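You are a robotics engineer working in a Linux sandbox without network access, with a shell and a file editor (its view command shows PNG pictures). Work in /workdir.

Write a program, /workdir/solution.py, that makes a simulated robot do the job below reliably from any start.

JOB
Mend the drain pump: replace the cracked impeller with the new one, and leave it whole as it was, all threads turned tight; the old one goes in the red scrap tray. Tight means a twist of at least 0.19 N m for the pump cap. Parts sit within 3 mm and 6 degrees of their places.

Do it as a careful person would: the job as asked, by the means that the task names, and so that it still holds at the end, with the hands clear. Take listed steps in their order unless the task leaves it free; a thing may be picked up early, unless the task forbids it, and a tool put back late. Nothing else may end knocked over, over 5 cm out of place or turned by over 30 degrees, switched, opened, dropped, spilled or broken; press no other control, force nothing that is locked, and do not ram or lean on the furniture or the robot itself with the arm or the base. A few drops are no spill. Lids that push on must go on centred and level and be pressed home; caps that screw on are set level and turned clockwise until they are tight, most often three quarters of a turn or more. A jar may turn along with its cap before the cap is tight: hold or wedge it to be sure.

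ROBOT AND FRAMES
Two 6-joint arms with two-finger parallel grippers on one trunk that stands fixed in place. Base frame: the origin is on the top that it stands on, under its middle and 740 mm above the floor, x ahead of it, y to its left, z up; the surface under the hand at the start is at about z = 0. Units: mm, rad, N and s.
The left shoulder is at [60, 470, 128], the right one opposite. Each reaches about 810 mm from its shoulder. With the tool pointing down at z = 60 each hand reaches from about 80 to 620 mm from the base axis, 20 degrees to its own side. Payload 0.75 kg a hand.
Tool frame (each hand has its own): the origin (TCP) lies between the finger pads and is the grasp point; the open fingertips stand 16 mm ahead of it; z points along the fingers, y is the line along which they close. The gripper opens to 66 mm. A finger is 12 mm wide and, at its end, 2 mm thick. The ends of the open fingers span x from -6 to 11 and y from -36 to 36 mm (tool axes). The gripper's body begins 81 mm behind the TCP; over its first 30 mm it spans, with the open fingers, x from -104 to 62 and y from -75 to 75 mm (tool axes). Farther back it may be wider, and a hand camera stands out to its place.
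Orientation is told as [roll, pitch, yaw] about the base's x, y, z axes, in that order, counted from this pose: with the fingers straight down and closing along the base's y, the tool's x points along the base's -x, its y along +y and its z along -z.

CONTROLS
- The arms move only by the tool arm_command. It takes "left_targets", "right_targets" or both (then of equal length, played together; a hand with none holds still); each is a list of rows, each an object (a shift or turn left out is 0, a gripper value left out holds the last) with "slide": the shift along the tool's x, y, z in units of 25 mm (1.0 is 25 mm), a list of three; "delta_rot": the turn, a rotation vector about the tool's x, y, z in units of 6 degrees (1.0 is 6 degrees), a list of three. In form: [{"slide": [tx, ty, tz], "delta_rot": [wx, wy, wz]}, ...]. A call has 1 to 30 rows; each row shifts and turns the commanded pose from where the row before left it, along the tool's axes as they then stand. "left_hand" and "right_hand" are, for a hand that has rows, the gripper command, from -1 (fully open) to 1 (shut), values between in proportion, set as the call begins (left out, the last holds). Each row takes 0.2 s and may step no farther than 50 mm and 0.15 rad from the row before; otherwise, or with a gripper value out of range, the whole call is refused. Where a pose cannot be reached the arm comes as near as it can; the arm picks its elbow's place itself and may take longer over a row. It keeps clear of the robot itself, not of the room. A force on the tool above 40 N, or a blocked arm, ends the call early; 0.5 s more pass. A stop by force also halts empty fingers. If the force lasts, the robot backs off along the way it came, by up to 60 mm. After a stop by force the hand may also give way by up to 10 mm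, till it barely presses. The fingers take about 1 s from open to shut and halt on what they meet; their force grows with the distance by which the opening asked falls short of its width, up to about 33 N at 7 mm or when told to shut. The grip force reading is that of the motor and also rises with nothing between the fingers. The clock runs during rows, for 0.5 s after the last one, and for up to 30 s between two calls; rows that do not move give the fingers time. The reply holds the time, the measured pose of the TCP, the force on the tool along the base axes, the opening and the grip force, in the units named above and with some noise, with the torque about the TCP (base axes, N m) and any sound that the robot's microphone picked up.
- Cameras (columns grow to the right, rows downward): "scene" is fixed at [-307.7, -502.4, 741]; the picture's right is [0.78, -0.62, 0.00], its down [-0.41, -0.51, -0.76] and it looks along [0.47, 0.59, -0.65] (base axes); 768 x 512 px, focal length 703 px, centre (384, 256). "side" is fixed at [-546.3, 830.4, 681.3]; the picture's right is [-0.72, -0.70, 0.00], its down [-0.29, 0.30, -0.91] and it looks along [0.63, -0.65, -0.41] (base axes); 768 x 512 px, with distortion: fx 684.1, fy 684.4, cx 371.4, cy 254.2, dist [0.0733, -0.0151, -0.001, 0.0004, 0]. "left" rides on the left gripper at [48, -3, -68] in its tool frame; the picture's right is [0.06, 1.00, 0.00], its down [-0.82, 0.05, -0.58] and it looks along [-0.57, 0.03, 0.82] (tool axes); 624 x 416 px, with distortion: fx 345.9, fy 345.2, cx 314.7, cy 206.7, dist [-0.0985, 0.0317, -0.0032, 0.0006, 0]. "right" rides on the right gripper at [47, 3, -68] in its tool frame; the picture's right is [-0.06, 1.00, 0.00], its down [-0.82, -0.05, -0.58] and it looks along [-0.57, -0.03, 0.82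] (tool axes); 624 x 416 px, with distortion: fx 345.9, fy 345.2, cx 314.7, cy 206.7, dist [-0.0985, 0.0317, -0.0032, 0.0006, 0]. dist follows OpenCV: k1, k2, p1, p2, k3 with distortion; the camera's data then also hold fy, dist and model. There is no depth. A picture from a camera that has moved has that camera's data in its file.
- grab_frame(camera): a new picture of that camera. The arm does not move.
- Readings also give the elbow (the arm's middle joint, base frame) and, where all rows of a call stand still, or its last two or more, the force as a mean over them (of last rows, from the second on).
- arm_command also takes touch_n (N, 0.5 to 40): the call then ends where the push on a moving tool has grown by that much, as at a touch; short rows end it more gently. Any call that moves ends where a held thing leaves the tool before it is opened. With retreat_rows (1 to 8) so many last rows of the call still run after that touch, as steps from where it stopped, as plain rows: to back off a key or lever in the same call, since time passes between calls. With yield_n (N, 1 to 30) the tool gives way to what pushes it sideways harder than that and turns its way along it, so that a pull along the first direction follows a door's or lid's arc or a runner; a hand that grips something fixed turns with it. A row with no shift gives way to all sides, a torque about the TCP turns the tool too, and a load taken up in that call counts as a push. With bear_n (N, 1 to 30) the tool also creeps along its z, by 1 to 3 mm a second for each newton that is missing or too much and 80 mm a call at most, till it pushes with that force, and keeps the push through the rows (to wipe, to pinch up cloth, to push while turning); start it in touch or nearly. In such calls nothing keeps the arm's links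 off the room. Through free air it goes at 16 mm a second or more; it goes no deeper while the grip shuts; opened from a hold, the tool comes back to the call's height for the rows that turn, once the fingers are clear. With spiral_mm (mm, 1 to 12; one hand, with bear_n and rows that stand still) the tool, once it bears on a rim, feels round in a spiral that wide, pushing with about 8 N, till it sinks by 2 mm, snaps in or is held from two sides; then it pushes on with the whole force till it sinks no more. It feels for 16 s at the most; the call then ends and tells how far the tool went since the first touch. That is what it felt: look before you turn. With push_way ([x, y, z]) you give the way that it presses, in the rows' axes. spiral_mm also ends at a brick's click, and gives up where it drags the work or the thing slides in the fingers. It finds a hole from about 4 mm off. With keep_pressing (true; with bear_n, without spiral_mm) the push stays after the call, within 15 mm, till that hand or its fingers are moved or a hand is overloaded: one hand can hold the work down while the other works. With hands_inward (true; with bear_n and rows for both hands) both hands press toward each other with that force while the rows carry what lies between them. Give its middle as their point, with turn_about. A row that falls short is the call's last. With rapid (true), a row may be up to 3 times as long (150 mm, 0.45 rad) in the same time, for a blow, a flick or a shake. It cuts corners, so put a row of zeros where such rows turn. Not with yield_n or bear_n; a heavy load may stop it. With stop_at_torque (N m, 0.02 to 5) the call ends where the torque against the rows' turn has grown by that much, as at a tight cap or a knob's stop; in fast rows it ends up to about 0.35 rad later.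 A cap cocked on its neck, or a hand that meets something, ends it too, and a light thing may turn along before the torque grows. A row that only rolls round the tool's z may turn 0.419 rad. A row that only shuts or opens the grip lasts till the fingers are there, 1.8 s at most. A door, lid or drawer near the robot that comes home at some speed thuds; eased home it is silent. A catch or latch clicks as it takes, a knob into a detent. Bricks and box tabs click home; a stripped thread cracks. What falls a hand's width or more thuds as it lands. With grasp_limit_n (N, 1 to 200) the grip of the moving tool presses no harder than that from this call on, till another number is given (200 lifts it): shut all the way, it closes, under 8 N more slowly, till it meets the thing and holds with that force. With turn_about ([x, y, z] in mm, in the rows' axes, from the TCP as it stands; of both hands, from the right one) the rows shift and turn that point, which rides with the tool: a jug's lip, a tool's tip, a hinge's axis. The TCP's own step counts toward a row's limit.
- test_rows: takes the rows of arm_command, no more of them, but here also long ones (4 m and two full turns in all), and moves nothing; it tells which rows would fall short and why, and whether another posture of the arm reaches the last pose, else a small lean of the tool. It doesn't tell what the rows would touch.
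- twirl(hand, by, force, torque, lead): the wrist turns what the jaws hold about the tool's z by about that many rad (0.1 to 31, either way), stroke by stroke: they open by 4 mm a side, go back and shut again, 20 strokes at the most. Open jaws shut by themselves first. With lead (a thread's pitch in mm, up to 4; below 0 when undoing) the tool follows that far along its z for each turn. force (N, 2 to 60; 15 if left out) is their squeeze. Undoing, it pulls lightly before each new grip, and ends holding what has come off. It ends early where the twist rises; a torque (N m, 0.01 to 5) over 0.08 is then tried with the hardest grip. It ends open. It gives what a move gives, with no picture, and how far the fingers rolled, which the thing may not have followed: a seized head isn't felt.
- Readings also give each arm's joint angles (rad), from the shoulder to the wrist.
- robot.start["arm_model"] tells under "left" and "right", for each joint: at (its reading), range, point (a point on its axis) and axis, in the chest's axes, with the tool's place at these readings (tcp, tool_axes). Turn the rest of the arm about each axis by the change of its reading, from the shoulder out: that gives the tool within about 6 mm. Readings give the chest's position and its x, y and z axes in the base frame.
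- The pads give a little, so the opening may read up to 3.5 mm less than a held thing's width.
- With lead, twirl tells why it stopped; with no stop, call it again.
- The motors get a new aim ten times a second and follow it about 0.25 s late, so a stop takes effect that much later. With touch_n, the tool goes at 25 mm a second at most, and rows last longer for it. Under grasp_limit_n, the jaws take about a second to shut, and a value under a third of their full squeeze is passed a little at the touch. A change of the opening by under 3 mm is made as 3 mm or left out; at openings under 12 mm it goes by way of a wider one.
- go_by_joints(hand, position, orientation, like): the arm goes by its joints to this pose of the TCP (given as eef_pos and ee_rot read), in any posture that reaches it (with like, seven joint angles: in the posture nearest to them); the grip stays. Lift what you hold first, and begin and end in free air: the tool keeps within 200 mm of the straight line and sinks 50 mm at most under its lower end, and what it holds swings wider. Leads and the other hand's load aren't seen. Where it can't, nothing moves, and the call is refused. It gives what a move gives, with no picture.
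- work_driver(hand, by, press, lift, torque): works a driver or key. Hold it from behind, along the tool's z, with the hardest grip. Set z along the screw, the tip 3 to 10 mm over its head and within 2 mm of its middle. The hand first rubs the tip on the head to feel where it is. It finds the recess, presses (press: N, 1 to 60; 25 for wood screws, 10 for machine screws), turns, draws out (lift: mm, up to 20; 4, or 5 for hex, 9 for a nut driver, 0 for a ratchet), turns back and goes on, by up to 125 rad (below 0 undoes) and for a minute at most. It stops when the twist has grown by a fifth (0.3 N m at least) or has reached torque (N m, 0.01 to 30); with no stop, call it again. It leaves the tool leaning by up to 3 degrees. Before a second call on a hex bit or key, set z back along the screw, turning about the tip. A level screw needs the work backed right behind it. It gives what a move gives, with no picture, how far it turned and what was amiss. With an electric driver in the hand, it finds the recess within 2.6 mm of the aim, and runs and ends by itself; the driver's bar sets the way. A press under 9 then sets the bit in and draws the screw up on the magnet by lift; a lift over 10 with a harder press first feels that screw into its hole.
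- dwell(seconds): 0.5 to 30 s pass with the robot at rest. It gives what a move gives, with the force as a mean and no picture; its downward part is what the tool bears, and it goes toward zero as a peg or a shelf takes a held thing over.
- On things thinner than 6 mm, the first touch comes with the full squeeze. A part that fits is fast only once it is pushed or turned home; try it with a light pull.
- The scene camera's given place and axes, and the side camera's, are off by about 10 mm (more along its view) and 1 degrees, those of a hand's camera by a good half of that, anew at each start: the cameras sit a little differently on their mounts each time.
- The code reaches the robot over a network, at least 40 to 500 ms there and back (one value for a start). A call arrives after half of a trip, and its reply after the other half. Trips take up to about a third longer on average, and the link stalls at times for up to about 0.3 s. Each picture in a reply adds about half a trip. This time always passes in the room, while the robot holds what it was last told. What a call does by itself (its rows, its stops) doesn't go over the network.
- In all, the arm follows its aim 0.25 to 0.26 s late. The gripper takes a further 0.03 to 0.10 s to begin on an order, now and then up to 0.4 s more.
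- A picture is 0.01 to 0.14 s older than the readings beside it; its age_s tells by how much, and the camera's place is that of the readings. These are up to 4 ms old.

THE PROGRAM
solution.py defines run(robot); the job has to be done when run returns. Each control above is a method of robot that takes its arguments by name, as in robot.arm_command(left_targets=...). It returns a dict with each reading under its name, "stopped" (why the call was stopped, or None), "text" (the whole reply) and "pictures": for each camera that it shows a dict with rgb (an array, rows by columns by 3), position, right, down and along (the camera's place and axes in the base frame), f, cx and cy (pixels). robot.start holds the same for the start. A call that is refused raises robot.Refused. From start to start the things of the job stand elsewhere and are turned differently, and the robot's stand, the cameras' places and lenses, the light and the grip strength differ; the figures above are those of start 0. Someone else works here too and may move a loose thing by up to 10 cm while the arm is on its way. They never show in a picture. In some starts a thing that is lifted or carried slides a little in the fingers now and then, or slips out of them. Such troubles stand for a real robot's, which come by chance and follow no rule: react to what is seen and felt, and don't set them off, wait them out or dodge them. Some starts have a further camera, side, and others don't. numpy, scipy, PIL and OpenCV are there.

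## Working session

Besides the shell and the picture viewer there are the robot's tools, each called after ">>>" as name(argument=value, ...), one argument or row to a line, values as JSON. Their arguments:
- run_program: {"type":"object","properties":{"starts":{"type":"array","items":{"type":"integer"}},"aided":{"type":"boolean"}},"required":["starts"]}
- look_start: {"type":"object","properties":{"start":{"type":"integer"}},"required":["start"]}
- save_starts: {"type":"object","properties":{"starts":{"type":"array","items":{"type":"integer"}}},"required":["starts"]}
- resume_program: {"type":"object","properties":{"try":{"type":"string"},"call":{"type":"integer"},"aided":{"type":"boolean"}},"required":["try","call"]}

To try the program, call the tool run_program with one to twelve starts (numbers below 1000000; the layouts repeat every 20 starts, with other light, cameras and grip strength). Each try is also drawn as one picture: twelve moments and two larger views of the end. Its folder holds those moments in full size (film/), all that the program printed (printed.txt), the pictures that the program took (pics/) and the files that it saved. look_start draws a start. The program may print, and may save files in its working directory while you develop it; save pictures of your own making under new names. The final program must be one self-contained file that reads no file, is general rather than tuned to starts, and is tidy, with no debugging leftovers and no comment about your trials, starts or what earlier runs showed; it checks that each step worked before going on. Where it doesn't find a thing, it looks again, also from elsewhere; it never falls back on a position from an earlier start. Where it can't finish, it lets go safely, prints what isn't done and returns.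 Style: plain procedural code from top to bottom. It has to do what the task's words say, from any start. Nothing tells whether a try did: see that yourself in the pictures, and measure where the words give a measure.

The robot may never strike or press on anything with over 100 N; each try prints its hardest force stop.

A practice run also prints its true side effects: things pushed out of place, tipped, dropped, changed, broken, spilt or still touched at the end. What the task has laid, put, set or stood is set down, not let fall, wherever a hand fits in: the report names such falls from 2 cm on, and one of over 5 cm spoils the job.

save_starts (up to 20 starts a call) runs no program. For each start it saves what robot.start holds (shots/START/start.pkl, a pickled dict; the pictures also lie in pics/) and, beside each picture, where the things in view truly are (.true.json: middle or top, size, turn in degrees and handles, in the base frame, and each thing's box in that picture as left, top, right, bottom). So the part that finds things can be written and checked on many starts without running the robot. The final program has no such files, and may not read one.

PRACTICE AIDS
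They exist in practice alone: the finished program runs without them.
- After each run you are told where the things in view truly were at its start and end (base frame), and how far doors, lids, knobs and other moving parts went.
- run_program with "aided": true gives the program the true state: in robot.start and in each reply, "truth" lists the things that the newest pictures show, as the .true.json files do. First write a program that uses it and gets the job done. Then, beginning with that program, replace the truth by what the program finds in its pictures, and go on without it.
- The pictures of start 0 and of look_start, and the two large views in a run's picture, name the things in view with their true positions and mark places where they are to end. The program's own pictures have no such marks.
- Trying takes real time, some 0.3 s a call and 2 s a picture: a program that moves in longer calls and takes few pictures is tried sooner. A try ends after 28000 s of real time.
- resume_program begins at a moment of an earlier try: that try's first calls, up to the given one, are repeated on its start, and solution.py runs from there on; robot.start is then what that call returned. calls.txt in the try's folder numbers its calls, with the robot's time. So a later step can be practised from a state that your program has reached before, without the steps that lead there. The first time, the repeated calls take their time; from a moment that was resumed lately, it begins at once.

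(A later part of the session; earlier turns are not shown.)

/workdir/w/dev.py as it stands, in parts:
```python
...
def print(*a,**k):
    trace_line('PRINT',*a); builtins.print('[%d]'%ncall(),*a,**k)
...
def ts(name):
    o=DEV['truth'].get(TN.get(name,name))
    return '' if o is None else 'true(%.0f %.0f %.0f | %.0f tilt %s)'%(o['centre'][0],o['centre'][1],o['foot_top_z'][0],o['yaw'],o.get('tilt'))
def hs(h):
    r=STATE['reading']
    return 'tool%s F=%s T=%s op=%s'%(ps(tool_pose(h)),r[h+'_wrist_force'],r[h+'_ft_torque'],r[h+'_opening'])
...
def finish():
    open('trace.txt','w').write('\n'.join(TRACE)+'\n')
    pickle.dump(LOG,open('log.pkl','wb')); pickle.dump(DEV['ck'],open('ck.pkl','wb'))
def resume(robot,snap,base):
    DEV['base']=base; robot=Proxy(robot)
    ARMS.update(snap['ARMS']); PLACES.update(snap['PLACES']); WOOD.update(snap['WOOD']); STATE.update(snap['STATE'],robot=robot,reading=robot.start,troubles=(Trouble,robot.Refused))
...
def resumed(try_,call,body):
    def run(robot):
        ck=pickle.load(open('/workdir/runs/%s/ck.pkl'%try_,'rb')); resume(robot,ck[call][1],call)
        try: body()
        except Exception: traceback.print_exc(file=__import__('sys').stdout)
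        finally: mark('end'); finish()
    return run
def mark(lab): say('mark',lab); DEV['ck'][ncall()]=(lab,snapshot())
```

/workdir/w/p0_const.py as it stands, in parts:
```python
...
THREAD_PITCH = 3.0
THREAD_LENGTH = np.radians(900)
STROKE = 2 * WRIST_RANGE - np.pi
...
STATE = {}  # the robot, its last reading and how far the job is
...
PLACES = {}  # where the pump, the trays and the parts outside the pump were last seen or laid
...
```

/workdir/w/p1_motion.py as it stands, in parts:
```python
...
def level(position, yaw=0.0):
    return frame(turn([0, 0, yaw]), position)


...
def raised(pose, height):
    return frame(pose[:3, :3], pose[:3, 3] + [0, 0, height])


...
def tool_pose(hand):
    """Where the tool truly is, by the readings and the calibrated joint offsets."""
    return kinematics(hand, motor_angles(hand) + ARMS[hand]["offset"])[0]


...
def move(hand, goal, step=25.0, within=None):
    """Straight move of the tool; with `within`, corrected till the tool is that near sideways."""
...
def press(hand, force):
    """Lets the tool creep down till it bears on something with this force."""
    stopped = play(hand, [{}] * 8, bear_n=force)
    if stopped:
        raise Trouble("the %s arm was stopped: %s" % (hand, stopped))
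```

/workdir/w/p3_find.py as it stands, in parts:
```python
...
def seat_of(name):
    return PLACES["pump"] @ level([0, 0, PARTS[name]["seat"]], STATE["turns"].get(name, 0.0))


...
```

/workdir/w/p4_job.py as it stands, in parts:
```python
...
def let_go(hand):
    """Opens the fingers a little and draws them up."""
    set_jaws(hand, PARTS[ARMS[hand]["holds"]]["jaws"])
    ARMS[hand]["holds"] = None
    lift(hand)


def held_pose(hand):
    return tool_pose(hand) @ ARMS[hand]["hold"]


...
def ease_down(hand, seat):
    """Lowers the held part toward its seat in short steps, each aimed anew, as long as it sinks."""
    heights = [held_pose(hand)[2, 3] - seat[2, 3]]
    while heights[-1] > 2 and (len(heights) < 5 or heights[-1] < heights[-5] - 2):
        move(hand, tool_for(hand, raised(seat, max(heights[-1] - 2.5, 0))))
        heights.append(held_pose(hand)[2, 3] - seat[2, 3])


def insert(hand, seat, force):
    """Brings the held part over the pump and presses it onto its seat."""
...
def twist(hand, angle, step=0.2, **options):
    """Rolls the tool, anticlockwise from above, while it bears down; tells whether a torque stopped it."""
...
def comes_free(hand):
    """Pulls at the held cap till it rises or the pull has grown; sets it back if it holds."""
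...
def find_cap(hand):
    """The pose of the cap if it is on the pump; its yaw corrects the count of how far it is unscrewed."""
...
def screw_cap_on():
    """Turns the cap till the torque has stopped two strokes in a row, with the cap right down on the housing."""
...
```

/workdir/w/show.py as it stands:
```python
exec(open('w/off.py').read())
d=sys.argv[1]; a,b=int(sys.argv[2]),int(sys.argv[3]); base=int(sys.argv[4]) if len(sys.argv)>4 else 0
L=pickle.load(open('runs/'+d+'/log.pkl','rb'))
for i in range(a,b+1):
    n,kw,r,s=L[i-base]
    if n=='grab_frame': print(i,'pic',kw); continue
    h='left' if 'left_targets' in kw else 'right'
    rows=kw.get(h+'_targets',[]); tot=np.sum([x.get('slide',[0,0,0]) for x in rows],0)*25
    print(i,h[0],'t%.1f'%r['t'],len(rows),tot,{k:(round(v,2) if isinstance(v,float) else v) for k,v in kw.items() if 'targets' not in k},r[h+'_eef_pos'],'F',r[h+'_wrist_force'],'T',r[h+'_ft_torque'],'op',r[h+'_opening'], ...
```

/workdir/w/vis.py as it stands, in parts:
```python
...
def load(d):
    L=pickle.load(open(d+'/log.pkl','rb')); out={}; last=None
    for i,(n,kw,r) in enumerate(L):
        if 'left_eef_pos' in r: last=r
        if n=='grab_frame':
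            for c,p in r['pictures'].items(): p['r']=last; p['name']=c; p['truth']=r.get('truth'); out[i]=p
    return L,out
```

View /workdir/runs/040_start64/film.png

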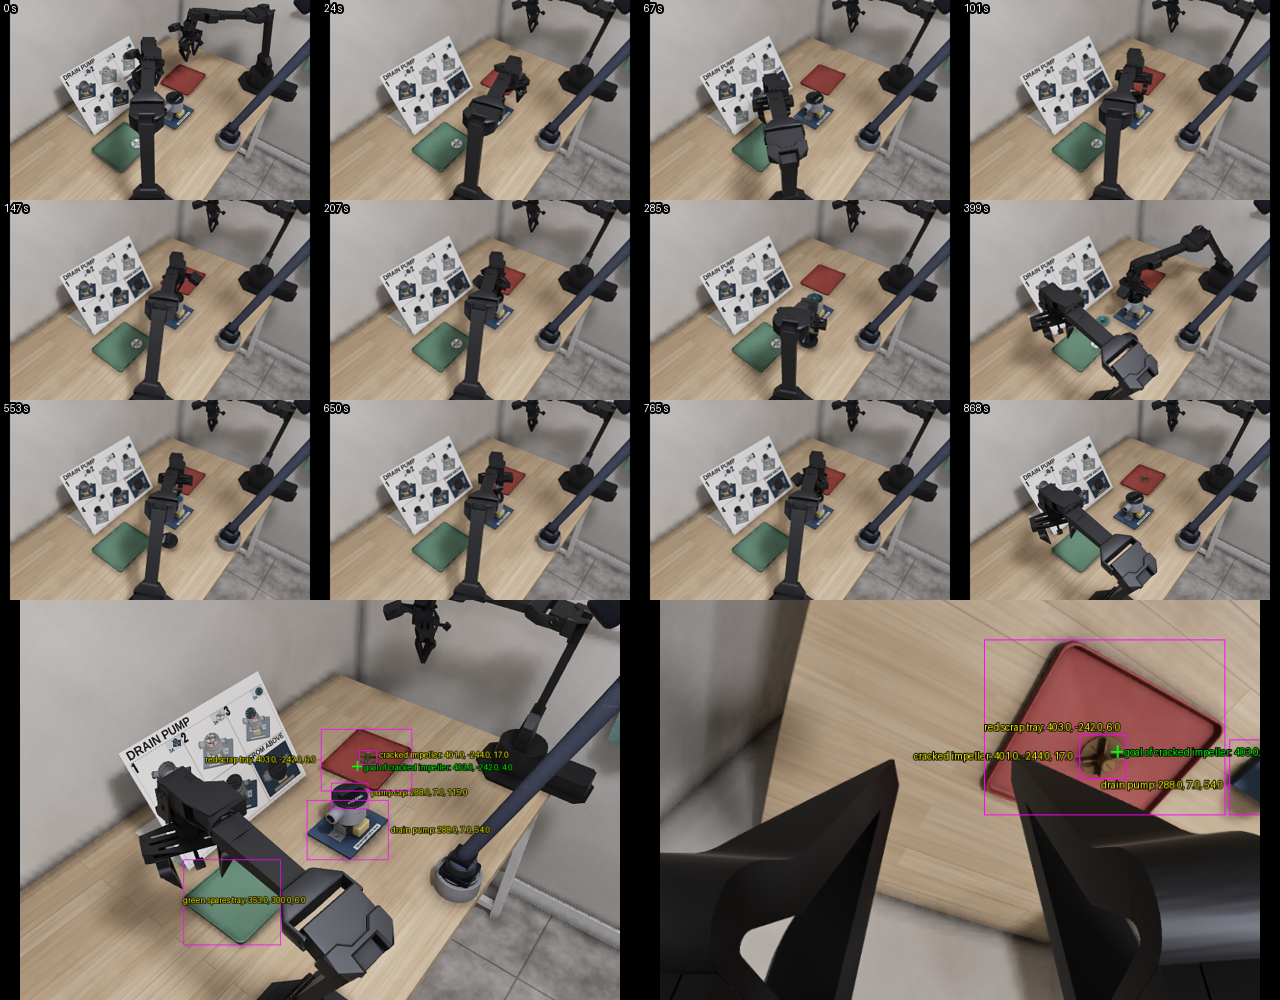

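```bash
cd /workdir; cat w/d24.py; for s in 57 58; do echo == $s; sed -n '/> screw_cap_on/,$p' runs/039_start$s/trace.txt | grep -v "find_pump\|take_hold" | cut -c1-230 | tail -48; done
```

```text
import pickle,glob,numpy as np,os,sys
np.set_printoptions(precision=1,suppress=True,linewidth=200)
def T(r,n):
    for o in r.get('truth') or []:
        if o['name']==n: return o
for d in sorted(sum([glob.glob('runs/%s_*'%a) for a in sys.argv[1:]],[])):
    L=pickle.load(open(d+'/log.pkl','rb')); y0=T(L[0][2],'pump cap')['yaw']-T(L[0][2],'drain pump')['yaw'] if T(L[0][2],'pump cap') else 0
    idx=[i for i,e in enumerate(L) if e[1].get('bear_n')==6]
    if not idx: continue
    i=idx[-1]; s=''
    for j in (i-1,i,i+1):
        r=L[j][2]; c,p=T(r,'pump cap'),T(r,'drain pump')
        if c and p: s+=' | d%s z%.0f t%s y%.0f'%(np.array(c['centre'][:2])-p['centre'][:2],c['centre'][2],c.get('tilt',0),(c['yaw']-p['yaw'])%360)
    last=[e[2] for e in L if T(e[2],'pump cap') and T(e[2],'drain pump')][-1]
    print(d[5:],'end %4.0f'%((T(last,'pump cap')['yaw']-T(last,'drain pump')['yaw']-y0+180)%360-180),s, L[i][2]['left_wrist_force'])
== 57
[337 t=488] > screw_cap_on[]
  [337 t=488] find_in_pump['left', 'cap'] Nonetrue(147 168 0 | 105 tilt 0)
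  [337 t=488] find_cap['left'] unscrewed 900.0
  [345 t=496] find_outside['left', 'cap'] (141.8 170.4 -0.4 | 107.1 tilt 0.0)true(147 168 0 | 105 tilt 0)
  [345 t=496] > pick_up['left', 'cap']
    [353 t=508] measure_hold['left'] tcp in part [ 0.79  0.28 35.47] tilt [0.48 0.34] held(140.6 172.8 146.6 | 106.9 tilt 0.5)true(146 170 147 | 107 tilt 0)
  [353 t=508] > insert['left', 6.0]
    [356 t=512] measure_hold['left'] tcp in part [ 0.75  0.33 35.46] tilt [0.6  0.42] held(309.2 -17.2 118.6 | 81.2 tilt 0.6)true(313 -20 118 | 81 tilt 0)
    [366 t=522] ease_down['left'] left 1.7 tool(309.8 -14.7 142.6 | -98.7 tilt 1.0) F=[8.7, -16.5, 2.6] T=[0.17, 0.15, 0.0] op=12.9 held(310.1 -15.3 107.2 | 81.0 tilt 0.3)
    [367 t=524] press['left', 6.0] tool(310.4 -14.6 141.4 | -98.9 tilt 1.1) F=[6.9, -13.8, 9.8] T=[0.52, 0.33, -0.03] op=12.9 held(311.0 -15.8 106.0 | 80.9 tilt 0.9)
  [375 t=532] find_in_pump['left', 'cap'] (310.1 -15.7 105.7 | 82.8 tilt 0.0)true(315 -18 106 | 81 tilt 0)
  [375 t=532] find_cap['left'] unscrewed 901.7
  [382 t=547] twist['left', -2.48, 0.2]{'stop_at_torque': 0.3} False tool(310.6 -16.1 141.9 | -58.2 tilt 1.9) F=[4.2, -8.4, 14.9] T=[0.48, 0.35, 0.06] op=12.9
  [391 t=557] find_in_pump['left', 'cap'] (310.4 -15.7 104.7 | -57.7 tilt 0.0)true(315 -18 105 | -58 tilt 0)
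  [391 t=557] find_cap['left'] unscrewed 761.2
      [394] !! ['stopped in row 3 (left hand): the force on the tool changed by as much as was asked; the c']
  [400 t=570] twist['left', -2.48, 0.2]{'stop_at_torque': 0.3} False tool(311.1 -16.3 140.7 | 160.8 tilt 0.7) F=[-3.3, 6.3, 4.2] T=[0.09, 0.03, 0.09] op=12.9
  [409 t=583] find_in_pump['left', 'cap'] (310.4 -15.7 103.6 | 161.4 tilt 0.0)true(315 -18 103 | 160 tilt 0)
  [409 t=583] find_cap['left'] unscrewed 620.2
  [418 t=597] twist['left', -2.48, 0.2]{'stop_at_torque': 0.3} False tool(310.5 -16.0 139.9 | -160.2 tilt 1.0) F=[-3.8, 5.1, 8.0] T=[0.22, 0.43, 0.06] op=12.9
  [426 t=607] find_in_pump['left', 'cap'] (310.3 -15.9 102.6 | 20.9 tilt 0.0)true(315 -18 102 | 20 tilt 0)
  [426 t=607] find_cap['left'] unscrewed 479.7
      [429] !! ['stopped in row 3 (left hand): the force on the tool changed by as much as was asked; the c']
  [435 t=623] twist['left', -2.48, 0.2]{'stop_at_torque': 0.3} False tool(310.4 -16.5 138.6 | -121.0 tilt 0.4) F=[-5.5, 7.2, 9.0] T=[-0.01, 0.21, 0.01] op=12.9
  [442 t=631] find_in_pump['left', 'cap'] (310.2 -15.7 101.3 | -120.7 tilt 0.0)true(315 -18 101 | -121 tilt 0)
  [442 t=631] find_cap['left'] unscrewed 338.1
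  [450 t=647] twist['left', -2.48, 0.2]{'stop_at_torque': 0.3} False tool(310.4 -16.4 136.3 | -82.3 tilt 1.9) F=[3.9, -9.1, 13.7] T=[0.29, 0.4, 0.01] op=12.9
  [458 t=655] find_in_pump['left', 'cap'] (310.3 -15.9 100.1 | 99.5 tilt 0.0)true(315 -18 100 | 98 tilt 0)
  [458 t=655] find_cap['left'] unscrewed 198.3
      [461] !! ['stopped in row 3 (left hand): the force on the tool changed by as much as was asked; the c']
  [468 t=670] twist['left', -2.48, 0.2]{'stop_at_torque': 0.3} False tool(310.5 -16.0 132.7 | 138.2 tilt 1.5) F=[4.2, -7.0, 14.2] T=[0.48, 0.31, 0.04] op=12.9
  [476 t=682] find_in_pump['left', 'cap'] (310.3 -15.7 99.2 | -41.5 tilt 0.0)true(315 -18 99 | -42 tilt 0)
  [476 t=682] find_cap['left'] unscrewed 57.2
      [479] !! ['stopped in row 3 (left hand): the force on the tool changed by as much as was asked; the c']
      [484] !! ['stopped in row 15 (left hand): the torque grew by the amount asked; the commanded pose is ']
  [484 t=696] twist['left', -2.48, 0.09]{'stop_at_torque': 0.3} True tool(310.7 -15.8 135.2 | -109.6 tilt 0.4) F=[5.9, -13.1, 8.0] T=[0.31, 0.07, -0.13] op=12.9
  [491 t=704] find_in_pump['left', 'cap'] (310.3 -15.4 98.1 | -108.7 tilt 0.0)true(315 -18 98 | -109 tilt 0)
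  [491 t=704] find_cap['left'] unscrewed -9.8
      [498] !! ['stopped in row 3 (left hand): the torque grew by the amount asked; the commanded pose is n']
  [498 t=717] twist['left', -2.48, 0.09]{'stop_at_torque': 0.3} True tool(311.2 -14.5 133.9 | 66.1 tilt 0.5) F=[-5.2, 9.9, -1.0] T=[-0.21, -0.11, -0.38] op=12.9
  [505 t=727] find_in_pump['left', 'cap'] (310.3 -15.7 98.3 | -113.8 tilt 0.0)true(315 -18 98 | -115 tilt 0)
  [505 t=727] find_cap['left'] unscrewed -15.0
[505 t=727] > tidy_up[]
PRINT The pump is mended.
== 58
[305 t=472] > screw_cap_on[]
  [305 t=472] find_in_pump['left', 'cap'] Nonetrue(101 172 0 | 98 tilt 0)
  [305 t=472] find_cap['left'] unscrewed 900.0
  [313 t=479] find_outside['left', 'cap'] (105.0 177.4 0.4 | 101.3 tilt 0.0)true(101 172 0 | 98 tilt 0)
  [313 t=479] > pick_up['left', 'cap']
    [321 t=491] measure_hold['left'] tcp in part [ 0.09  0.19 36.59] tilt [0.32 0.23] held(105.0 180.8 147.6 | 101.3 tilt 0.2)true(101 175 147 | 100 tilt 0)
  [321 t=491] > insert['left', 6.0]
    [324 t=495] measure_hold['left'] tcp in part [ 0.1   0.09 36.53] tilt [0.31 0.02] held(214.7 -3.3 120.4 | 135.4 tilt 0.3)true(207 -12 120 | 134 tilt 0)
    [331 t=503] ease_down['left'] left 2.0 tool(213.9 -1.5 144.0 | -44.6 tilt 0.1) F=[3.6, -13.7, 1.4] T=[0.21, 0.04, -0.03] op=13.2 held(214.1 -1.6 107.5 | 135.0 tilt 0.2)
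    [332 t=505] press['left', 6.0] tool(214.0 -1.7 142.3 | -44.8 tilt 0.9) F=[2.8, -6.9, 7.1] T=[0.5, 0.03, -0.02] op=13.2 held(214.3 -2.4 105.8 | 134.9 tilt 1.2)
  [339 t=513] find_in_pump['left', 'cap'] (214.4 -1.7 105.5 | 135.8 tilt 0.0)true(206 -10 106 | 134 tilt 0)
  [339 t=513] find_cap['left'] unscrewed 900.6
  [345 t=524] twist['left', -2.48, 0.2]{'stop_at_torque': 0.3} False tool(214.4 -1.8 139.7 | 174.1 tilt 2.1) F=[1.0, -3.5, 13.1] T=[0.5, 0.04, 0.03] op=13.2
  [353 t=536] find_in_pump['left', 'cap'] (214.5 -1.6 104.5 | -5.3 tilt 0.0)true(206 -10 104 | -7 tilt 0)
  [353 t=536] find_cap['left'] unscrewed 759.4
  [360 t=549] twist['left', -2.48, 0.2]{'stop_at_torque': 0.3} False tool(214.6 -2.1 140.2 | -147.0 tilt 0.6) F=[-3.3, 9.9, 4.0] T=[0.0, 0.2, 0.01] op=13.2
  [367 t=558] find_in_pump['left', 'cap'] (214.7 -1.7 103.6 | -146.3 tilt 0.0)true(206 -10 103 | -148 tilt 0)
  [367 t=558] find_cap['left'] unscrewed 618.5
  [374 t=573] twist['left', -2.48, 0.2]{'stop_at_torque': 0.3} False tool(213.8 -3.0 136.7 | -107.4 tilt 1.6) F=[-0.3, -1.3, 10.2] T=[0.08, 0.05, 0.06] op=13.2
  [382 t=582] find_in_pump['left', 'cap'] (214.4 -1.8 102.4 | 74.9 tilt 0.0)true(206 -10 102 | 71 tilt 0)
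  [382 t=582] find_cap['left'] unscrewed 479.7
  [391 t=600] twist['left', -2.48, 0.2]{'stop_at_torque': 0.3} False tool(214.3 -2.3 137.9 | -66.5 tilt 1.4) F=[0.7, -2.3, 13.2] T=[0.4, 0.25, 0.03] op=13.2
  [399 t=608] find_in_pump['left', 'cap'] (214.5 -1.9 101.3 | -65.6 tilt 0.0)true(206 -10 101 | -68 tilt 0)
  [399 t=608] find_cap['left'] unscrewed 339.3
  [406 t=620] twist['left', -2.48, 0.2]{'stop_at_torque': 0.3} False tool(215.0 -2.7 133.9 | 153.5 tilt 0.9) F=[1.4, -5.6, 15.5] T=[0.39, 0.07, 0.04] op=13.2
  [413 t=631] find_in_pump['left', 'cap'] (214.6 -1.6 100.0 | 154.7 tilt 0.0)true(206 -10 100 | 153 tilt 0)
  [413 t=631] find_cap['left'] unscrewed 199.5
  [420 t=644] twist['left', -2.48, 0.2]{'stop_at_torque': 0.3} False tool(215.5 -1.7 132.1 | -166.6 tilt 1.6) F=[-1.7, 6.8, 1.8] T=[0.07, 0.1, 0.01] op=13.2
  [428 t=655] find_in_pump['left', 'cap'] (214.4 -1.6 98.7 | 15.3 tilt 0.0)true(206 -10 99 | 12 tilt 0)
  [428 t=655] find_cap['left'] unscrewed 60.1
      [437] !! ['stopped in row 13 (left hand): the torque grew by the amount asked; the commanded pose is ']
  [437 t=671] twist['left', -2.48, 0.09]{'stop_at_torque': 0.3} True tool(214.0 -1.8 134.7 | -41.4 tilt 1.2) F=[-2.9, 7.0, 0.3] T=[-0.19, -0.19, 0.0] op=13.2
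  [444 t=679] find_in_pump['left', 'cap'] (214.4 -1.8 98.3 | -40.4 tilt 0.0)true(206 -10 98 | -42 tilt 0)
  [444 t=679] find_cap['left'] unscrewed 4.5
      [452] !! ['stopped in row 3 (left hand): the torque grew by the amount asked; the commanded pose is n']
  [452 t=691] twist['left', -2.48, 0.09]{'stop_at_torque': 0.3} True tool(214.3 -2.5 134.1 | -47.1 tilt 0.3) F=[-3.6, 8.5, -5.3] T=[-0.26, -0.2, 0.02] op=13.2
  [459 t=699] find_in_pump['left', 'cap'] (214.5 -1.6 98.2 | -44.3 tilt 0.0)true(206 -10 98 | -46 tilt 0)
  [459 t=699] find_cap['left'] unscrewed 0.5
[459 t=699] > tidy_up[]
PRINT The pump is mended.
```

```bash
cd /workdir/w; cat mk.sh; cat x6.py; python3 - <<'E'
import pickle
ck=pickle.load(open('/workdir/runs/039_start57/ck.pkl','rb')); print({k:v[0] for k,v in ck.items() if k>330})
E
cd ..; python3 w/show.py 039_start57 366 384 | cut -c1-260; python3 w/show.py 039_start58 331 347 | cut -c1-260
```

```text
#!/bin/bash
# usage: mk.sh [final | dev | extra.py]
cd /workdir/w
cat p0_const.py p1_motion.py p2_vision.py p3_find.py p4_job.py > ../solution.py
if [ "$1" != final ]; then cat dev.py >> ../solution.py; fi
if [ -f "$1" ]; then cat "$1" >> ../solution.py; fi
python3 -m py_compile ../solution.py && wc -l ../solution.py

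# practice only: withholds fixed cameras, and stops after the first steps
_look_around=look_around
def look_around():
    STATE['fixed cameras']=['scene'] if os.environ.get('X') or MODE=='scene' else []
    _look_around()
    print({n:(ps(p),ts(n)) for n,p in PLACES.items()})
def take_cap_off():
    start_on_pump(); park(STATE['worker']); calibrate_arm(STATE['helper']); print(is_scrapped(STATE['helper']),{n:(ps(p),ts(n)) for n,p in PLACES.items()})
def nothing(): pass
take_strainer_out=scrap_old_impeller=put_impeller_in=put_strainer_in=screw_cap_on=tidy_up=nothing
MODE='none'
{337: 'screw_cap_on[]', 345: "pick_up['left', 'cap']", 353: "insert['left', 6.0]", 505: 'tidy_up[]'}
366 l t521.7 2 [-0.05  0.88  2.51] {} [310.5, -22.1, 140.7] F [8.7, -16.5, 2.6] T [0.17, 0.15, 0.0] op 12.9 33.2 
367 l t523.9 8 [0 0 0] {'bear_n': 6} [311.1, -22.1, 139.6] F [6.9, -13.8, 9.8] T [0.52, 0.33, -0.03] op 12.9 32.8 
368 l t525.0 1 [0 0 0] {'left_hand': -0.09} [311.3, -22.3, 138.1] F [4.3, -9.2, 3.2] T [0.22, 0.06, -0.03] op 36.1 0.1 
369 l t526.4 4 [  0.18   1.82 -17.16] {} [309.8, -20.5, 158.3] F [-8.1, 15.6, -5.3] T [-0.16, -0.22, 0.01] op 36.1 0.0 
370 l t527.4 2 [-1.67  1.9  -7.32] {} [312.6, -22.6, 166.6] F [-8.1, 15.3, -5.4] T [-0.19, -0.16, 0.02] op 36.1 0.1 
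371 l t528.6 1 [0 0 0] {'left_hand': -1.0} [312.8, -22.6, 166.6] F [-1.9, 2.3, -0.9] T [-0.02, -0.09, 0.05] op 66.1 0.0 
372 l t530.6 7 [ 53.25 -24.77 -33.72] {} [284.9, 28.4, 188.1] F [7.3, -14.0, 3.1] T [0.17, 0.15, -0.01] op 66.1 0.1 
373 pic {'camera': 'left'}
374 l t532.1 3 [-39.91  -0.73  15.86] {} [301.0, -5.3, 183.5] F [-7.2, 14.2, -5.6] T [-0.24, -0.03, -0.02] op 66.1 0.0 
375 pic {'camera': 'left'}
376 l t533.6 1 [0 0 0] {'left_hand': -0.09} [300.9, -5.6, 183.5] F [-6.8, 14.8, -5.5] T [-0.23, -0.05, -0.01] op 36.1 0.1 
377 l t539.2 25 [ -5.33 -10.29  18.64] {} [311.7, -24.9, 165.2] F [-7.4, 16.1, -6.3] T [-0.22, -0.08, 0.02] op 36.1 0.0 
378 l t540.2 2 [ -1.51   1.15 -10.65] {} [311.9, -23.7, 162.4] F [9.5, -18.4, 5.0] T [0.13, 0.14, 0.0] op 36.1 0.0 
379 l t542.0 6 [-0.85  1.77 21.97] {'touch_n': 15} [310.5, -23.9, 140.2] F [8.9, -19.2, 3.7] T [0.23, 0.05, 0.02] op 36.1 0.1 
380 l t543.0 2 [-2.39 -2.55 -0.28] {} [310.4, -22.9, 141.0] F [9.7, -18.8, 2.8] T [0.19, 0.18, 0.01] op 36.1 0.1 
381 l t544.1 1 [0 0 0] {'left_hand': 1.0} [311.0, -23.0, 141.4] F [5.1, -8.2, -0.2] T [-0.25, -0.05, 0.0] op 12.9 33.7 
382 l t547.3 13 [0 0 0] {'bear_n': 7, 'stop_at_torque': 0.3} [311.3, -23.6, 140.3] F [4.2, -8.4, 14.9] T [0.48, 0.35, 0.06] op 12.9 33.1 
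383 l t548.9 1 [0 0 0] {'left_hand': -0.09} [311.3, -23.6, 139.4] F [4.8, -8.7, 3.3] T [0.22, 0.09, 0.01] op 35.7 0.1 
384 l t550.3 4 [ -0.92  -0.19 -13.54] {} [312.0, -23.2, 147.7] F [-7.7, 15.1, -4.5] T [-0.21, -0.11, -0.02] op 35.7 0.1 
331 l t502.8 2 [-0.79  1.37  2.31] {} [200.1, -9.4, 147.6] F [3.6, -13.7, 1.4] T [0.21, 0.04, -0.03] op 13.2 24.0 
332 l t505.0 8 [0 0 0] {'bear_n': 6} [200.2, -9.6, 146.0] F [2.8, -6.9, 7.1] T [0.5, 0.03, -0.02] op 13.2 23.5 
333 l t506.2 1 [0 0 0] {'left_hand': -0.09} [200.1, -9.6, 145.9] F [0.5, -1.1, 1.5] T [0.08, -0.06, -0.04] op 36.0 0.1 
334 l t508.1 6 [  0.36  -4.42 -33.21] {} [199.7, -8.7, 179.2] F [-4.5, 11.6, -4.3] T [-0.21, -0.02, 0.05] op 36.0 0.1 
335 l t509.3 1 [0 0 0] {'left_hand': -1.0} [199.7, -8.8, 179.2] F [-1.4, 6.1, -1.2] T [-0.01, -0.08, 0.02] op 66.0 0.1 
336 l t511.2 6 [ 57.61  16.84 -23.77] {} [182.3, 45.2, 195.1] F [3.0, -9.9, 2.6] T [-0.02, 0.01, 0.05] op 66.0 0.1 
337 pic {'camera': 'left'}
338 l t512.9 3 [-52.47   2.89  16.35] {} [197.7, -1.1, 186.7] F [-3.4, 10.8, -3.4] T [-0.2, 0.0, 0.03] op 66.0 0.0 
339 pic {'camera': 'left'}
340 l t514.5 1 [0 0 0] {'left_hand': -0.09} [198.6, -1.3, 186.8] F [-1.7, 6.3, -2.1] T [-0.12, 0.03, 0.02] op 36.0 0.0 
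341 l t516.3 6 [-7.67 -1.25 18.13] {} [200.6, -10.2, 171.2] F [-1.3, 5.3, -0.2] T [-0.08, 0.06, 0.02] op 36.0 0.1 
342 l t518.3 7 [ 0.77  1.33 25.59] {'touch_n': 15} [200.3, -9.5, 144.0] F [0.8, -4.8, 1.9] T [0.19, 0.1, -0.02] op 36.0 0.2 
343 l t519.4 2 [  0.46  -0.62 -12.62] {} [200.5, -9.4, 144.5] F [3.9, -9.1, -0.7] T [0.05, 0.04, -0.02] op 36.0 0.1 
344 l t520.6 1 [0 0 0] {'left_hand': 1.0} [200.2, -9.9, 144.8] F [4.4, -15.2, 0.7] T [0.31, 0.18, 0.05] op 13.2 23.4 
345 l t523.9 13 [0 0 0] {'bear_n': 7, 'stop_at_torque': 0.3} [200.7, -9.7, 143.4] F [1.0, -3.5, 13.1] T [0.5, 0.04, 0.03] op 13.2 24.3 
346 l t525.0 1 [0 0 0] {'left_hand': -0.09} [199.5, -10.7, 139.8] F [-0.5, 3.8, 3.4] T [0.01, -0.04, -0.04] op 36.0 0.0 
347 l t526.9 6 [ -0.71   2.64 -39.56] {} [199.4, -10.0, 175.3] F [-3.4, 10.6, -3.7] T [-0.12, -0.11, 0.03] op 36.3 0.0 
```

```bash
cd /workdir/w; cat > x7.py <<'E'

EXTRA=0.5
def body():
    hand='left'
    insert(hand, seat_of("cap") @ level([0, 0, THREAD_PITCH * THREAD_LENGTH / (2 * np.pi)], THREAD_LENGTH+EXTRA), 6)
    STATE["unscrewed"] = THREAD_LENGTH+EXTRA
    let_go(hand); mark('set on')
    find_cap(hand); print('set at',np.degrees(STATE['unscrewed']),ts('cap'))
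    screw_cap_on()
    print('end',np.degrees(STATE['unscrewed']),ts('cap'),ts('pump'))
run=resumed('039_start57',353,body)
E
./mk.sh x7.py
```

```text
1437 ../solution.py
```

>>> resume_program(
  try="039_start57",
  call=353,
  aided=true,
)

```text
start 57: the program ran to its end; ended at 735 s after 171 calls; force stops 0; side effects: none; picture: runs/041_start57/film.png
truly, at the start (base frame, mm): drain pump middle [315.0, -18.0, 54.0], turned -100.0 degrees; new impeller middle [256.0, 175.0, 17.0], turned -86.0 degrees; pump cap middle [315.0, -18.0, 115.0], turned -100.0 degrees; pump scrap top [362.0, -294.0, 4.0], turned -81.0 degrees; pump leaflet middle [526.0, 54.0, 133.0], turned -88.0 degrees; green spares tray middle [295.0, 223.0, 6.0], turned -86.0 degrees; red scrap tray middle [362.0, -294.0, 6.0], turned -81.0 degrees
truly, at the end (base frame, mm): drain pump middle [315.0, -18.0, 54.0], turned -100.0 degrees; new impeller middle [315.0, -18.0, 73.0], turned -100.0 degrees; pump cap middle [315.0, -18.0, 115.0], turned -69.0 degrees; cracked impeller middle [365.0, -299.0, 17.0], turned -149.0 degrees; pump scrap top [362.0, -294.0, 4.0], turned -81.0 degrees; pump leaflet middle [526.0, 54.0, 133.0], turned -88.0 degrees; green spares tray middle [295.0, 223.0, 6.0], turned -86.0 degrees; red scrap tray middle [362.0, -294.0, 6.0], turned -81.0 degrees
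[376] set at 929.793812451798 true(315 -18 106 | 109 tilt 0)
[524] end 30.84847577741493 true(315 -18 98 | -69 tilt 0) true(315 -18 0 | -100 tilt 0)
```

```bash
cd /workdir/w; cat > x8.py <<'E'

FIRST=0.2
def body():
    hand='left'
    del PLACES['cap']; STATE['unscrewed']=np.radians(901.7)
    twist(hand,-STROKE,FIRST,stop_at_torque=0.3); let_go(hand)
    screw_cap_on()
    print('end',np.degrees(STATE['unscrewed']),ts('cap'),ts('pump'))
def run(robot):
    ck=pickle.load(open('/workdir/runs/039_start57/ck.pkl','rb')); resume(robot,ck[353][1],381)
    try: body()
    except Exception: traceback.print_exc(file=__import__('sys').stdout)
    finally: finish()
E
./mk.sh x8.py
```

```text
1439 ../solution.py
```

>>> resume_program(
  try="039_start57",
  call=381,
  aided=true,
)

```text
start 57: the program ran to its end; ended at 744 s after 143 calls; force stops 0; side effects: none; picture: runs/042_start57/film.png
truly, at the start (base frame, mm): drain pump middle [315.0, -18.0, 54.0], turned -100.0 degrees; new impeller middle [256.0, 175.0, 17.0], turned -86.0 degrees; pump cap middle [315.0, -18.0, 115.0], turned -100.0 degrees; pump scrap top [362.0, -294.0, 4.0], turned -81.0 degrees; pump leaflet middle [526.0, 54.0, 133.0], turned -88.0 degrees; green spares tray middle [295.0, 223.0, 6.0], turned -86.0 degrees; red scrap tray middle [362.0, -294.0, 6.0], turned -81.0 degrees
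truly, at the end (base frame, mm): drain pump middle [315.0, -18.0, 54.0], turned -100.0 degrees; new impeller middle [315.0, -18.0, 73.0], turned -100.0 degrees; coin strainer middle [315.0, -18.0, 97.0], turned -99.0 degrees; pump cap middle [315.0, -18.0, 115.0], turned -114.0 degrees; cracked impeller middle [365.0, -299.0, 17.0], turned -149.0 degrees; pump scrap top [362.0, -294.0, 4.0], turned -81.0 degrees; pump leaflet middle [526.0, 54.0, 133.0], turned -88.0 degrees; green spares tray middle [295.0, 223.0, 6.0], turned -86.0 degrees; red scrap tray middle [362.0, -294.0, 6.0], turned -81.0 degrees
[524] end -14.415184547255077 true(315 -18 98 | -114 tilt 0) true(315 -18 0 | -100 tilt 0)
```

```bash
cd /workdir/w; sed -i 's/^FIRST=0.2/FIRST=0.085/' x8.py; ./mk.sh x8.py
```

```text
1439 ../solution.py
```

>>> resume_program(
  try="039_start57",
  call=381,
  aided=true,
)

```text
start 57: the program ran to its end; ended at 739 s after 133 calls; force stops 0; side effects: none; picture: runs/043_start57/film.png
truly, at the start (base frame, mm): drain pump middle [315.0, -18.0, 54.0], turned -100.0 degrees; new impeller middle [256.0, 175.0, 17.0], turned -86.0 degrees; pump cap middle [315.0, -18.0, 115.0], turned -100.0 degrees; pump scrap top [362.0, -294.0, 4.0], turned -81.0 degrees; pump leaflet middle [526.0, 54.0, 133.0], turned -88.0 degrees; green spares tray middle [295.0, 223.0, 6.0], turned -86.0 degrees; red scrap tray middle [362.0, -294.0, 6.0], turned -81.0 degrees
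truly, at the end (base frame, mm): drain pump middle [315.0, -18.0, 54.0], turned -100.0 degrees; pump cap middle [315.0, -18.0, 115.0], turned -114.0 degrees; cracked impeller middle [365.0, -299.0, 17.0], turned -149.0 degrees; pump scrap top [362.0, -294.0, 4.0], turned -81.0 degrees; pump leaflet middle [526.0, 54.0, 133.0], turned -88.0 degrees; green spares tray middle [295.0, 223.0, 6.0], turned -86.0 degrees; red scrap tray middle [362.0, -294.0, 6.0], turned -81.0 degrees
[514] end -14.415188685272286 true(315 -18 98 | -114 tilt 0) true(315 -18 0 | -100 tilt 0)
```

```bash
cd /workdir/w; cat > x9.py <<'E'

def body():
    hand='left'
    del PLACES['cap']; STATE['unscrewed']=0.0
    for k in range(8):
        free=comes_free(hand)
        print('turned %.1f'%np.degrees(STATE['unscrewed']),'free',free,hs(hand))
        if not free: break
        press(hand,6)
        twist(hand,-0.1,0.05)
def run(robot):
    ck=pickle.load(open('/workdir/runs/039_start58/ck.pkl','rb')); resume(robot,ck[321][1],344)
    try: body()
    except Exception: traceback.print_exc(file=__import__('sys').stdout)
    finally: finish()
E
./mk.sh x9.py
```

```text
1441 ../solution.py
```

>>> resume_program(
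  try="039_start58",
  call=344,
  aided=true,
)

```text
start 58: the program ran to its end; ended at 530 s after 5 calls; force stops 0; side effects: pump cap is still touched; picture: runs/044_start58/film.png
truly, at the start (base frame, mm): drain pump middle [206.0, -10.0, 54.0], turned -47.0 degrees; new impeller middle [215.0, 183.0, 17.0], turned -75.0 degrees; pump cap middle [206.0, -10.0, 115.0], turned -47.0 degrees; pump scrap top [265.0, -279.0, 4.0], turned -85.0 degrees; pump leaflet middle [520.0, -17.0, 133.0], turned -92.0 degrees; red scrap tray middle [265.0, -279.0, 6.0], turned -85.0 degrees; green spares tray middle [244.0, 238.0, 6.0], turned -75.0 degrees
truly, at the end (base frame, mm): drain pump middle [205.0, -8.0, 54.0], turned -48.0 degrees; new impeller middle [205.0, -7.0, 73.0], turned -47.0 degrees; pump cap middle [205.0, -8.0, 122.0], turned 129.0 degrees; cracked impeller middle [264.0, -276.0, 17.0], turned -55.0 degrees; pump scrap top [265.0, -279.0, 4.0], turned -85.0 degrees; green spares tray middle [244.0, 238.0, 6.0], turned -75.0 degrees; red scrap tray middle [265.0, -279.0, 6.0], turned -85.0 degrees; pump leaflet middle [520.0, -17.0, 133.0], turned -92.0 degrees
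[345] turned 0.0 free True tool(213.8 0.2 151.5 | -44.4 tilt 0.5) F=[0.6, -1.4, -5.4] T=[-0.22, -0.02, -0.03] op=13.2
[349] turned -5.2 free False tool(212.7 0.5 141.2 | -50.2 tilt 0.6) F=[-0.6, 2.7, 3.6] T=[0.27, 0.07, 0.0] op=13.2
```

```bash
cd /workdir/w; cat > x9.py <<'E'

def body():
    hand='left'
    del PLACES['cap']; STATE['unscrewed']=np.radians(901.7)
    twist(hand,-0.13,0.05)
    free=comes_free(hand)
    print('turned %.1f'%np.degrees(STATE['unscrewed']),'free',free,hs(hand))
    if free: press(hand,6)
    let_go(hand)
    find_cap(hand); print('now at',np.degrees(STATE['unscrewed']),ts('cap'))
    screw_cap_on()
    print('end',np.degrees(STATE['unscrewed']),ts('cap'),ts('pump'))
def run(robot):
    ck=pickle.load(open('/workdir/runs/039_start57/ck.pkl','rb')); resume(robot,ck[353][1],381)
    try: body()
    except Exception: traceback.print_exc(file=__import__('sys').stdout)
    finally: finish()
E
./mk.sh x9.py
```

```text
1443 ../solution.py
```

>>> resume_program(
  try="039_start57",
  call=381,
  aided=true,
)

```text
start 57: the program ran to its end; ended at 775 s after 161 calls; force stops 0; side effects: none; picture: runs/045_start57/film.png
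truly, at the start (base frame, mm): drain pump middle [315.0, -18.0, 54.0], turned -100.0 degrees; new impeller middle [256.0, 175.0, 17.0], turned -86.0 degrees; pump cap middle [315.0, -18.0, 115.0], turned -100.0 degrees; pump scrap top [362.0, -294.0, 4.0], turned -81.0 degrees; pump leaflet middle [526.0, 54.0, 133.0], turned -88.0 degrees; green spares tray middle [295.0, 223.0, 6.0], turned -86.0 degrees; red scrap tray middle [362.0, -294.0, 6.0], turned -81.0 degrees
truly, at the end (base frame, mm): drain pump middle [315.0, -18.0, 54.0], turned -99.0 degrees; pump cap middle [315.0, -18.0, 115.0], turned -114.0 degrees; cracked impeller middle [365.0, -299.0, 17.0], turned -149.0 degrees; pump scrap top [362.0, -294.0, 4.0], turned -81.0 degrees; pump leaflet middle [526.0, 54.0, 133.0], turned -88.0 degrees; green spares tray middle [295.0, 223.0, 6.0], turned -86.0 degrees; red scrap tray middle [362.0, -294.0, 6.0], turned -81.0 degrees
[383] turned 894.7 free True tool(309.9 -14.3 147.7 | 75.7 tilt 0.1) F=[-6.9, 15.3, -4.8] T=[-0.23, -0.04, -0.01] op=12.9
[392] now at 895.8067989077723 true(315 -18 106 | 75 tilt 0)
[542] end -14.415190520092553 true(315 -18 98 | -114 tilt 0) true(315 -18 0 | -99 tilt 0)
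```

```bash
cd /workdir; cat > w/f5.py <<'E'
import pickle,glob,numpy as np,os,sys
def T(r,n):
    for o in r.get('truth') or []:
        if o['name']==n: return o
for d in sorted(glob.glob('runs/02[5-9]_*')+glob.glob('runs/03[0-9]_*')):
    if not os.path.exists(d+'/log.pkl'): continue
    L=pickle.load(open(d+'/log.pkl','rb'))
    if not T(L[0][2],'pump cap') or L[0][2]['t']>1: continue
    y0=T(L[0][2],'pump cap')['yaw']-T(L[0][2],'drain pump')['yaw']
    idx=[i for i,e in enumerate(L) if e[1].get('bear_n')==6]
    if not idx: continue
    seq=[]
    for i,e in enumerate(L):
        c,p=T(e[2],'pump cap'),T(e[2],'drain pump')
        if c: 
            if p: py=p['yaw']; pc=p['centre']
            seq.append((i,c['foot_top_z'][0],(c['yaw']-py-y0)%360,np.hypot(c['centre'][0]-pc[0],c['centre'][1]-pc[1]),c.get('tilt',0)))
    off=next(k for k,s in enumerate(seq) if s[1]>112)
    on=max(k for k,s in enumerate(seq) if s[0]<=idx[-1])
    pk=max(k for k,s in enumerate(seq[:on]) if s[1]<10)
    end=(seq[-1][2]+180)%360-180
    print(d[5:].ljust(13),'end %4.0f'%end,'| lifted at %3.0f'%seq[off][2],'| picked %3.0f'%seq[pk][2],'| way in',' '.join('%.0f@%.0f'%(s[2],s[1]) for s in seq[pk+1:on+1] if s[3]<30)[:70],'| tilt',seq[on][4],'r %.1f'%seq[on][3])
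E
python3 w/f5.py
```

```text
026_start12   end   -3 | lifted at 273 | picked  16 | way in 175@138 175@117 175@117 175@114 175@112 175@113 175@114 175@114 175@11 | tilt 0 r 0.0
026_start20   end  -21 | lifted at 274 | picked   1 | way in 160@150 160@123 160@119 160@119 160@113 161@113 160@113 160@114 160@11 | tilt 0 r 0.0
026_start23   end   11 | lifted at 278 | picked 351 | way in 190@147 190@122 190@122 190@115 190@113 190@111 190@112 190@110 190@11 | tilt 0 r 0.0
026_start26   end   -4 | lifted at 232 | picked 214 | way in 176@147 175@123 175@123 176@113 175@112 176@113 176@111 176@109 175@10 | tilt 0 r 0.0
029_start20   end   -3 | lifted at 276 | picked 183 | way in 176@144 176@121 176@122 176@122 176@114 176@114 176@114 175@114 176@11 | tilt 0 r 0.0
029_start22   end   -6 | lifted at 273 | picked 180 | way in 174@148 175@121 175@121 174@112 175@113 174@111 175@111 174@110 174@10 | tilt 0 r 0.0
029_start25   end   -4 | lifted at 278 | picked 209 | way in 177@148 176@121 176@121 177@113 176@112 177@112 177@113 177@113 177@11 | tilt 0 r 0.0
029_start26   end   -5 | lifted at 275 | picked 212 | way in 176@146 175@124 175@120 175@120 176@114 175@113 175@112 175@109 175@10 | tilt 0 r 0.0
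029_start29   end   -5 | lifted at 275 | picked 195 | way in 175@146 176@123 175@119 175@119 175@116 176@113 175@111 176@112 175@11 | tilt 0 r 0.0
029_start38   end   -6 | lifted at 274 | picked 162 | way in 174@145 175@120 175@121 175@121 174@115 175@114 175@110 175@108 175@10 | tilt 0 r 0.0
030_start27   end    0 | lifted at 274 | picked 222 | way in 181@147 180@120 181@122 181@122 180@116 181@114 180@110 180@109 180@10 | tilt 0 r 0.0
030_start30   end    0 | lifted at 276 | picked 251 | way in 179@145 180@124 180@121 180@121 179@115 180@111 180@111 180@112 180@11 | tilt 0 r 0.0
031_start32   end    1 | lifted at 273 | picked 201 | way in 181@135 180@117 180@117 181@112 181@114 181@114 181@116 181@111 181@11 | tilt 0 r 0.0
031_start34   end   -1 | lifted at 270 | picked 194 | way in 180@145 180@125 181@120 181@120 180@113 181@113 180@115 181@115 180@11 | tilt 0 r 0.0
031_start39   end    1 | lifted at 274 | picked 235 | way in 180@148 180@120 180@121 180@121 181@114 180@113 180@112 180@112 181@10 | tilt 0 r 0.0
036_start112  end  -50 | lifted at 272 | picked 203 | way in 181@134 181@119 181@119 182@113 181@114 181@111 181@112 181@110 181@10 | tilt 2 r 1.0
036_start121  end    1 | lifted at 274 | picked 225 | way in 180@148 180@118 180@120 180@120 180@113 180@116 180@114 180@112 180@10 | tilt 0 r 0.0
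036_start130  end  -15 | lifted at 275 | picked 265 | way in 180@143 180@120 180@120 180@116 180@113 180@111 180@108 180@106 180@10 | tilt 1 r 0.0
036_start147  end    0 | lifted at 272 | picked 205 | way in 180@138 180@121 180@122 180@122 180@113 180@114 180@111 180@111 180@10 | tilt 0 r 0.0
036_start149  end    1 | lifted at 269 | picked 192 | way in 181@143 181@121 181@121 181@113 180@113 181@113 181@114 180@113 181@11 | tilt 0 r 0.0
036_start45   end    1 | lifted at 276 | picked 208 | way in 181@146 180@121 180@121 181@113 181@114 181@114 180@113 181@111 181@10 | tilt 0 r 0.0
039_start112  end    0 | lifted at 270 | picked 202 | way in 180@139 180@119 180@119 180@113 180@114 180@112 180@110 180@106 180@10 | tilt 0 r 0.0
039_start52   end    1 | lifted at 273 | picked 202 | way in 181@137 181@119 181@119 181@114 181@113 181@114 181@115 181@114 181@10 | tilt 0 r 1.0
039_start54   end    1 | lifted at 275 | picked 192 | way in 181@147 181@124 181@119 181@119 181@113 181@113 181@110 181@110 181@10 | tilt 0 r 0.0
039_start57   end  -15 | lifted at 273 | picked 207 | way in 181@130 181@118 181@118 181@113 181@115 181@114 181@108 181@113 181@11 | tilt 0 r 0.0
039_start58   end    1 | lifted at 271 | picked 147 | way in 181@146 181@120 181@120 181@114 181@113 181@113 181@115 181@112 181@10 | tilt 0 r 0.0
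```

```bash
cd /workdir; sed -i "s/'| way in',' '.join('%.0f@%.0f'%(s\[2\],s\[1\]) for s in seq\[pk+1:on+1\] if s\[3\]<30)\[:70\]/'| z',' '.join('%.0f'%(s[1]) for s in seq[pk+1:on+3] if s[3]<30)/" w/f5.py; python3 w/f5.py | cut -c1-23,54-
```

```text
026_start12   end   -3  z 138 117 117 114 112 113 114 114 115 115 111 109 105 105 104 104 | tilt 0 r 0.0
026_start20   end  -21  z 150 123 119 119 113 113 113 114 110 109 106 106 104 104 | tilt 0 r 0.0
026_start23   end   11  z 147 122 122 115 113 111 112 110 110 106 106 105 106 | tilt 0 r 0.0
026_start26   end   -4  z 147 123 123 113 112 113 111 109 106 106 105 105 | tilt 0 r 0.0
029_start20   end   -3  z 144 121 122 122 114 114 114 114 114 111 110 107 105 105 104 104 | tilt 0 r 0.0
029_start22   end   -6  z 148 121 121 112 113 111 111 110 107 105 104 104 | tilt 0 r 0.0
029_start25   end   -4  z 148 121 121 113 112 112 113 113 110 107 105 105 105 105 104 104 | tilt 0 r 0.0
029_start26   end   -5  z 146 124 120 120 114 113 112 109 107 106 106 105 105 | tilt 0 r 0.0
029_start29   end   -5  z 146 123 119 119 116 113 111 112 114 117 117 113 111 106 105 104 104 | tilt 0 r 0.0
029_start38   end   -6  z 145 120 121 121 115 114 110 108 105 106 104 104 | tilt 0 r 0.0
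030_start27   end    0  z 147 120 122 122 116 114 110 109 106 105 104 104 | tilt 0 r 0.0
030_start30   end    0  z 145 124 121 121 115 111 111 112 114 113 113 110 108 105 106 105 105 | tilt 0 r 0.0
031_start32   end    1  z 135 117 117 112 114 114 116 111 111 110 113 107 105 105 104 105 | tilt 0 r 0.0
031_start34   end   -1  z 145 125 120 120 113 113 115 115 112 110 105 106 104 104 | tilt 0 r 0.0
031_start39   end    1  z 148 120 121 121 114 113 112 112 109 106 105 105 105 | tilt 0 r 0.0
036_start112  end  -50  z 134 119 119 113 114 111 112 110 105 105 105 105 | tilt 2 r 1.0
036_start121  end    1  z 148 118 120 120 113 116 114 112 108 107 106 106 105 105 | tilt 0 r 0.0
036_start130  end  -15  z 143 120 120 116 113 111 108 106 105 105 105 | tilt 1 r 0.0
036_start147  end    0  z 138 121 122 122 113 114 111 111 106 105 106 104 104 | tilt 0 r 0.0
036_start149  end    1  z 143 121 121 113 113 113 114 113 112 108 107 106 104 104 | tilt 0 r 0.0
036_start45   end    1  z 146 121 121 113 114 114 113 111 109 106 105 104 104 | tilt 0 r 0.0
039_start112  end    0  z 139 119 119 113 114 112 110 106 105 106 106 | tilt 0 r 0.0
039_start52   end    1  z 137 119 119 114 113 114 115 114 109 107 105 105 106 106 | tilt 0 r 1.0
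039_start54   end    1  z 147 124 119 119 113 113 110 110 107 106 106 106 106 | tilt 0 r 0.0
039_start57   end  -15  z 130 118 118 113 115 114 108 113 114 113 109 109 106 105 106 106 | tilt 0 r 0.0
039_start58   end    1  z 146 120 120 114 113 113 115 112 108 106 105 106 106 | tilt 0 r 0.0
```

```bash
cd /workdir/w; cat > x9.py <<'E'

def body():
    hand='left'
    del PLACES['cap']; STATE['unscrewed']=np.radians(900.6)
    here=tool_pose(hand)
    move(hand,raised(here,9),step=3,within=1.0); print('up',hs(hand),ts('cap'))
    ease_down(hand,raised(held_pose(hand),-9)); press(hand,6)
    let_go(hand)
    find_cap(hand); print('now at',np.degrees(STATE['unscrewed']),ts('cap'))
    screw_cap_on()
    print('end',np.degrees(STATE['unscrewed']),ts('cap'),ts('pump'))
def run(robot):
    ck=pickle.load(open('/workdir/runs/039_start58/ck.pkl','rb')); resume(robot,ck[321][1],344)
    try: body()
    except Exception: traceback.print_exc(file=__import__('sys').stdout)
    finally: finish()
E
./mk.sh x9.py
```

```text
1442 ../solution.py
```

>>> resume_program(
  try="039_start58",
  call=344,
  aided=true,
)

```text
start 58: the program ran to its end; ended at 734 s after 146 calls; force stops 0; side effects: none; picture: runs/046_start58/film.png
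truly, at the start (base frame, mm): drain pump middle [206.0, -10.0, 54.0], turned -47.0 degrees; new impeller middle [215.0, 183.0, 17.0], turned -75.0 degrees; pump cap middle [206.0, -10.0, 115.0], turned -47.0 degrees; pump scrap top [265.0, -279.0, 4.0], turned -85.0 degrees; pump leaflet middle [520.0, -17.0, 133.0], turned -92.0 degrees; red scrap tray middle [265.0, -279.0, 6.0], turned -85.0 degrees; green spares tray middle [244.0, 238.0, 6.0], turned -75.0 degrees
truly, at the end (base frame, mm): drain pump middle [206.0, -10.0, 54.0], turned -47.0 degrees; pump cap middle [206.0, -10.0, 115.0], turned -62.0 degrees; cracked impeller middle [264.0, -276.0, 17.0], turned -55.0 degrees; pump scrap top [265.0, -279.0, 4.0], turned -85.0 degrees; green spares tray middle [244.0, 238.0, 6.0], turned -75.0 degrees; red scrap tray middle [265.0, -279.0, 6.0], turned -85.0 degrees; pump leaflet middle [520.0, -17.0, 133.0], turned -92.0 degrees
[346] up tool(213.9 -1.5 152.3 | -44.4 tilt 0.3) F=[-0.4, -0.2, -4.4] T=[-0.05, -0.06, -0.01] op=13.2 true(206 -10 116 | 134 tilt 0)
[359] now at 900.5729570794778 true(206 -10 106 | 134 tilt 0)
[490] end -14.988158887048256 true(206 -10 98 | -62 tilt 0) true(206 -10 0 | -47 tilt 0)
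```

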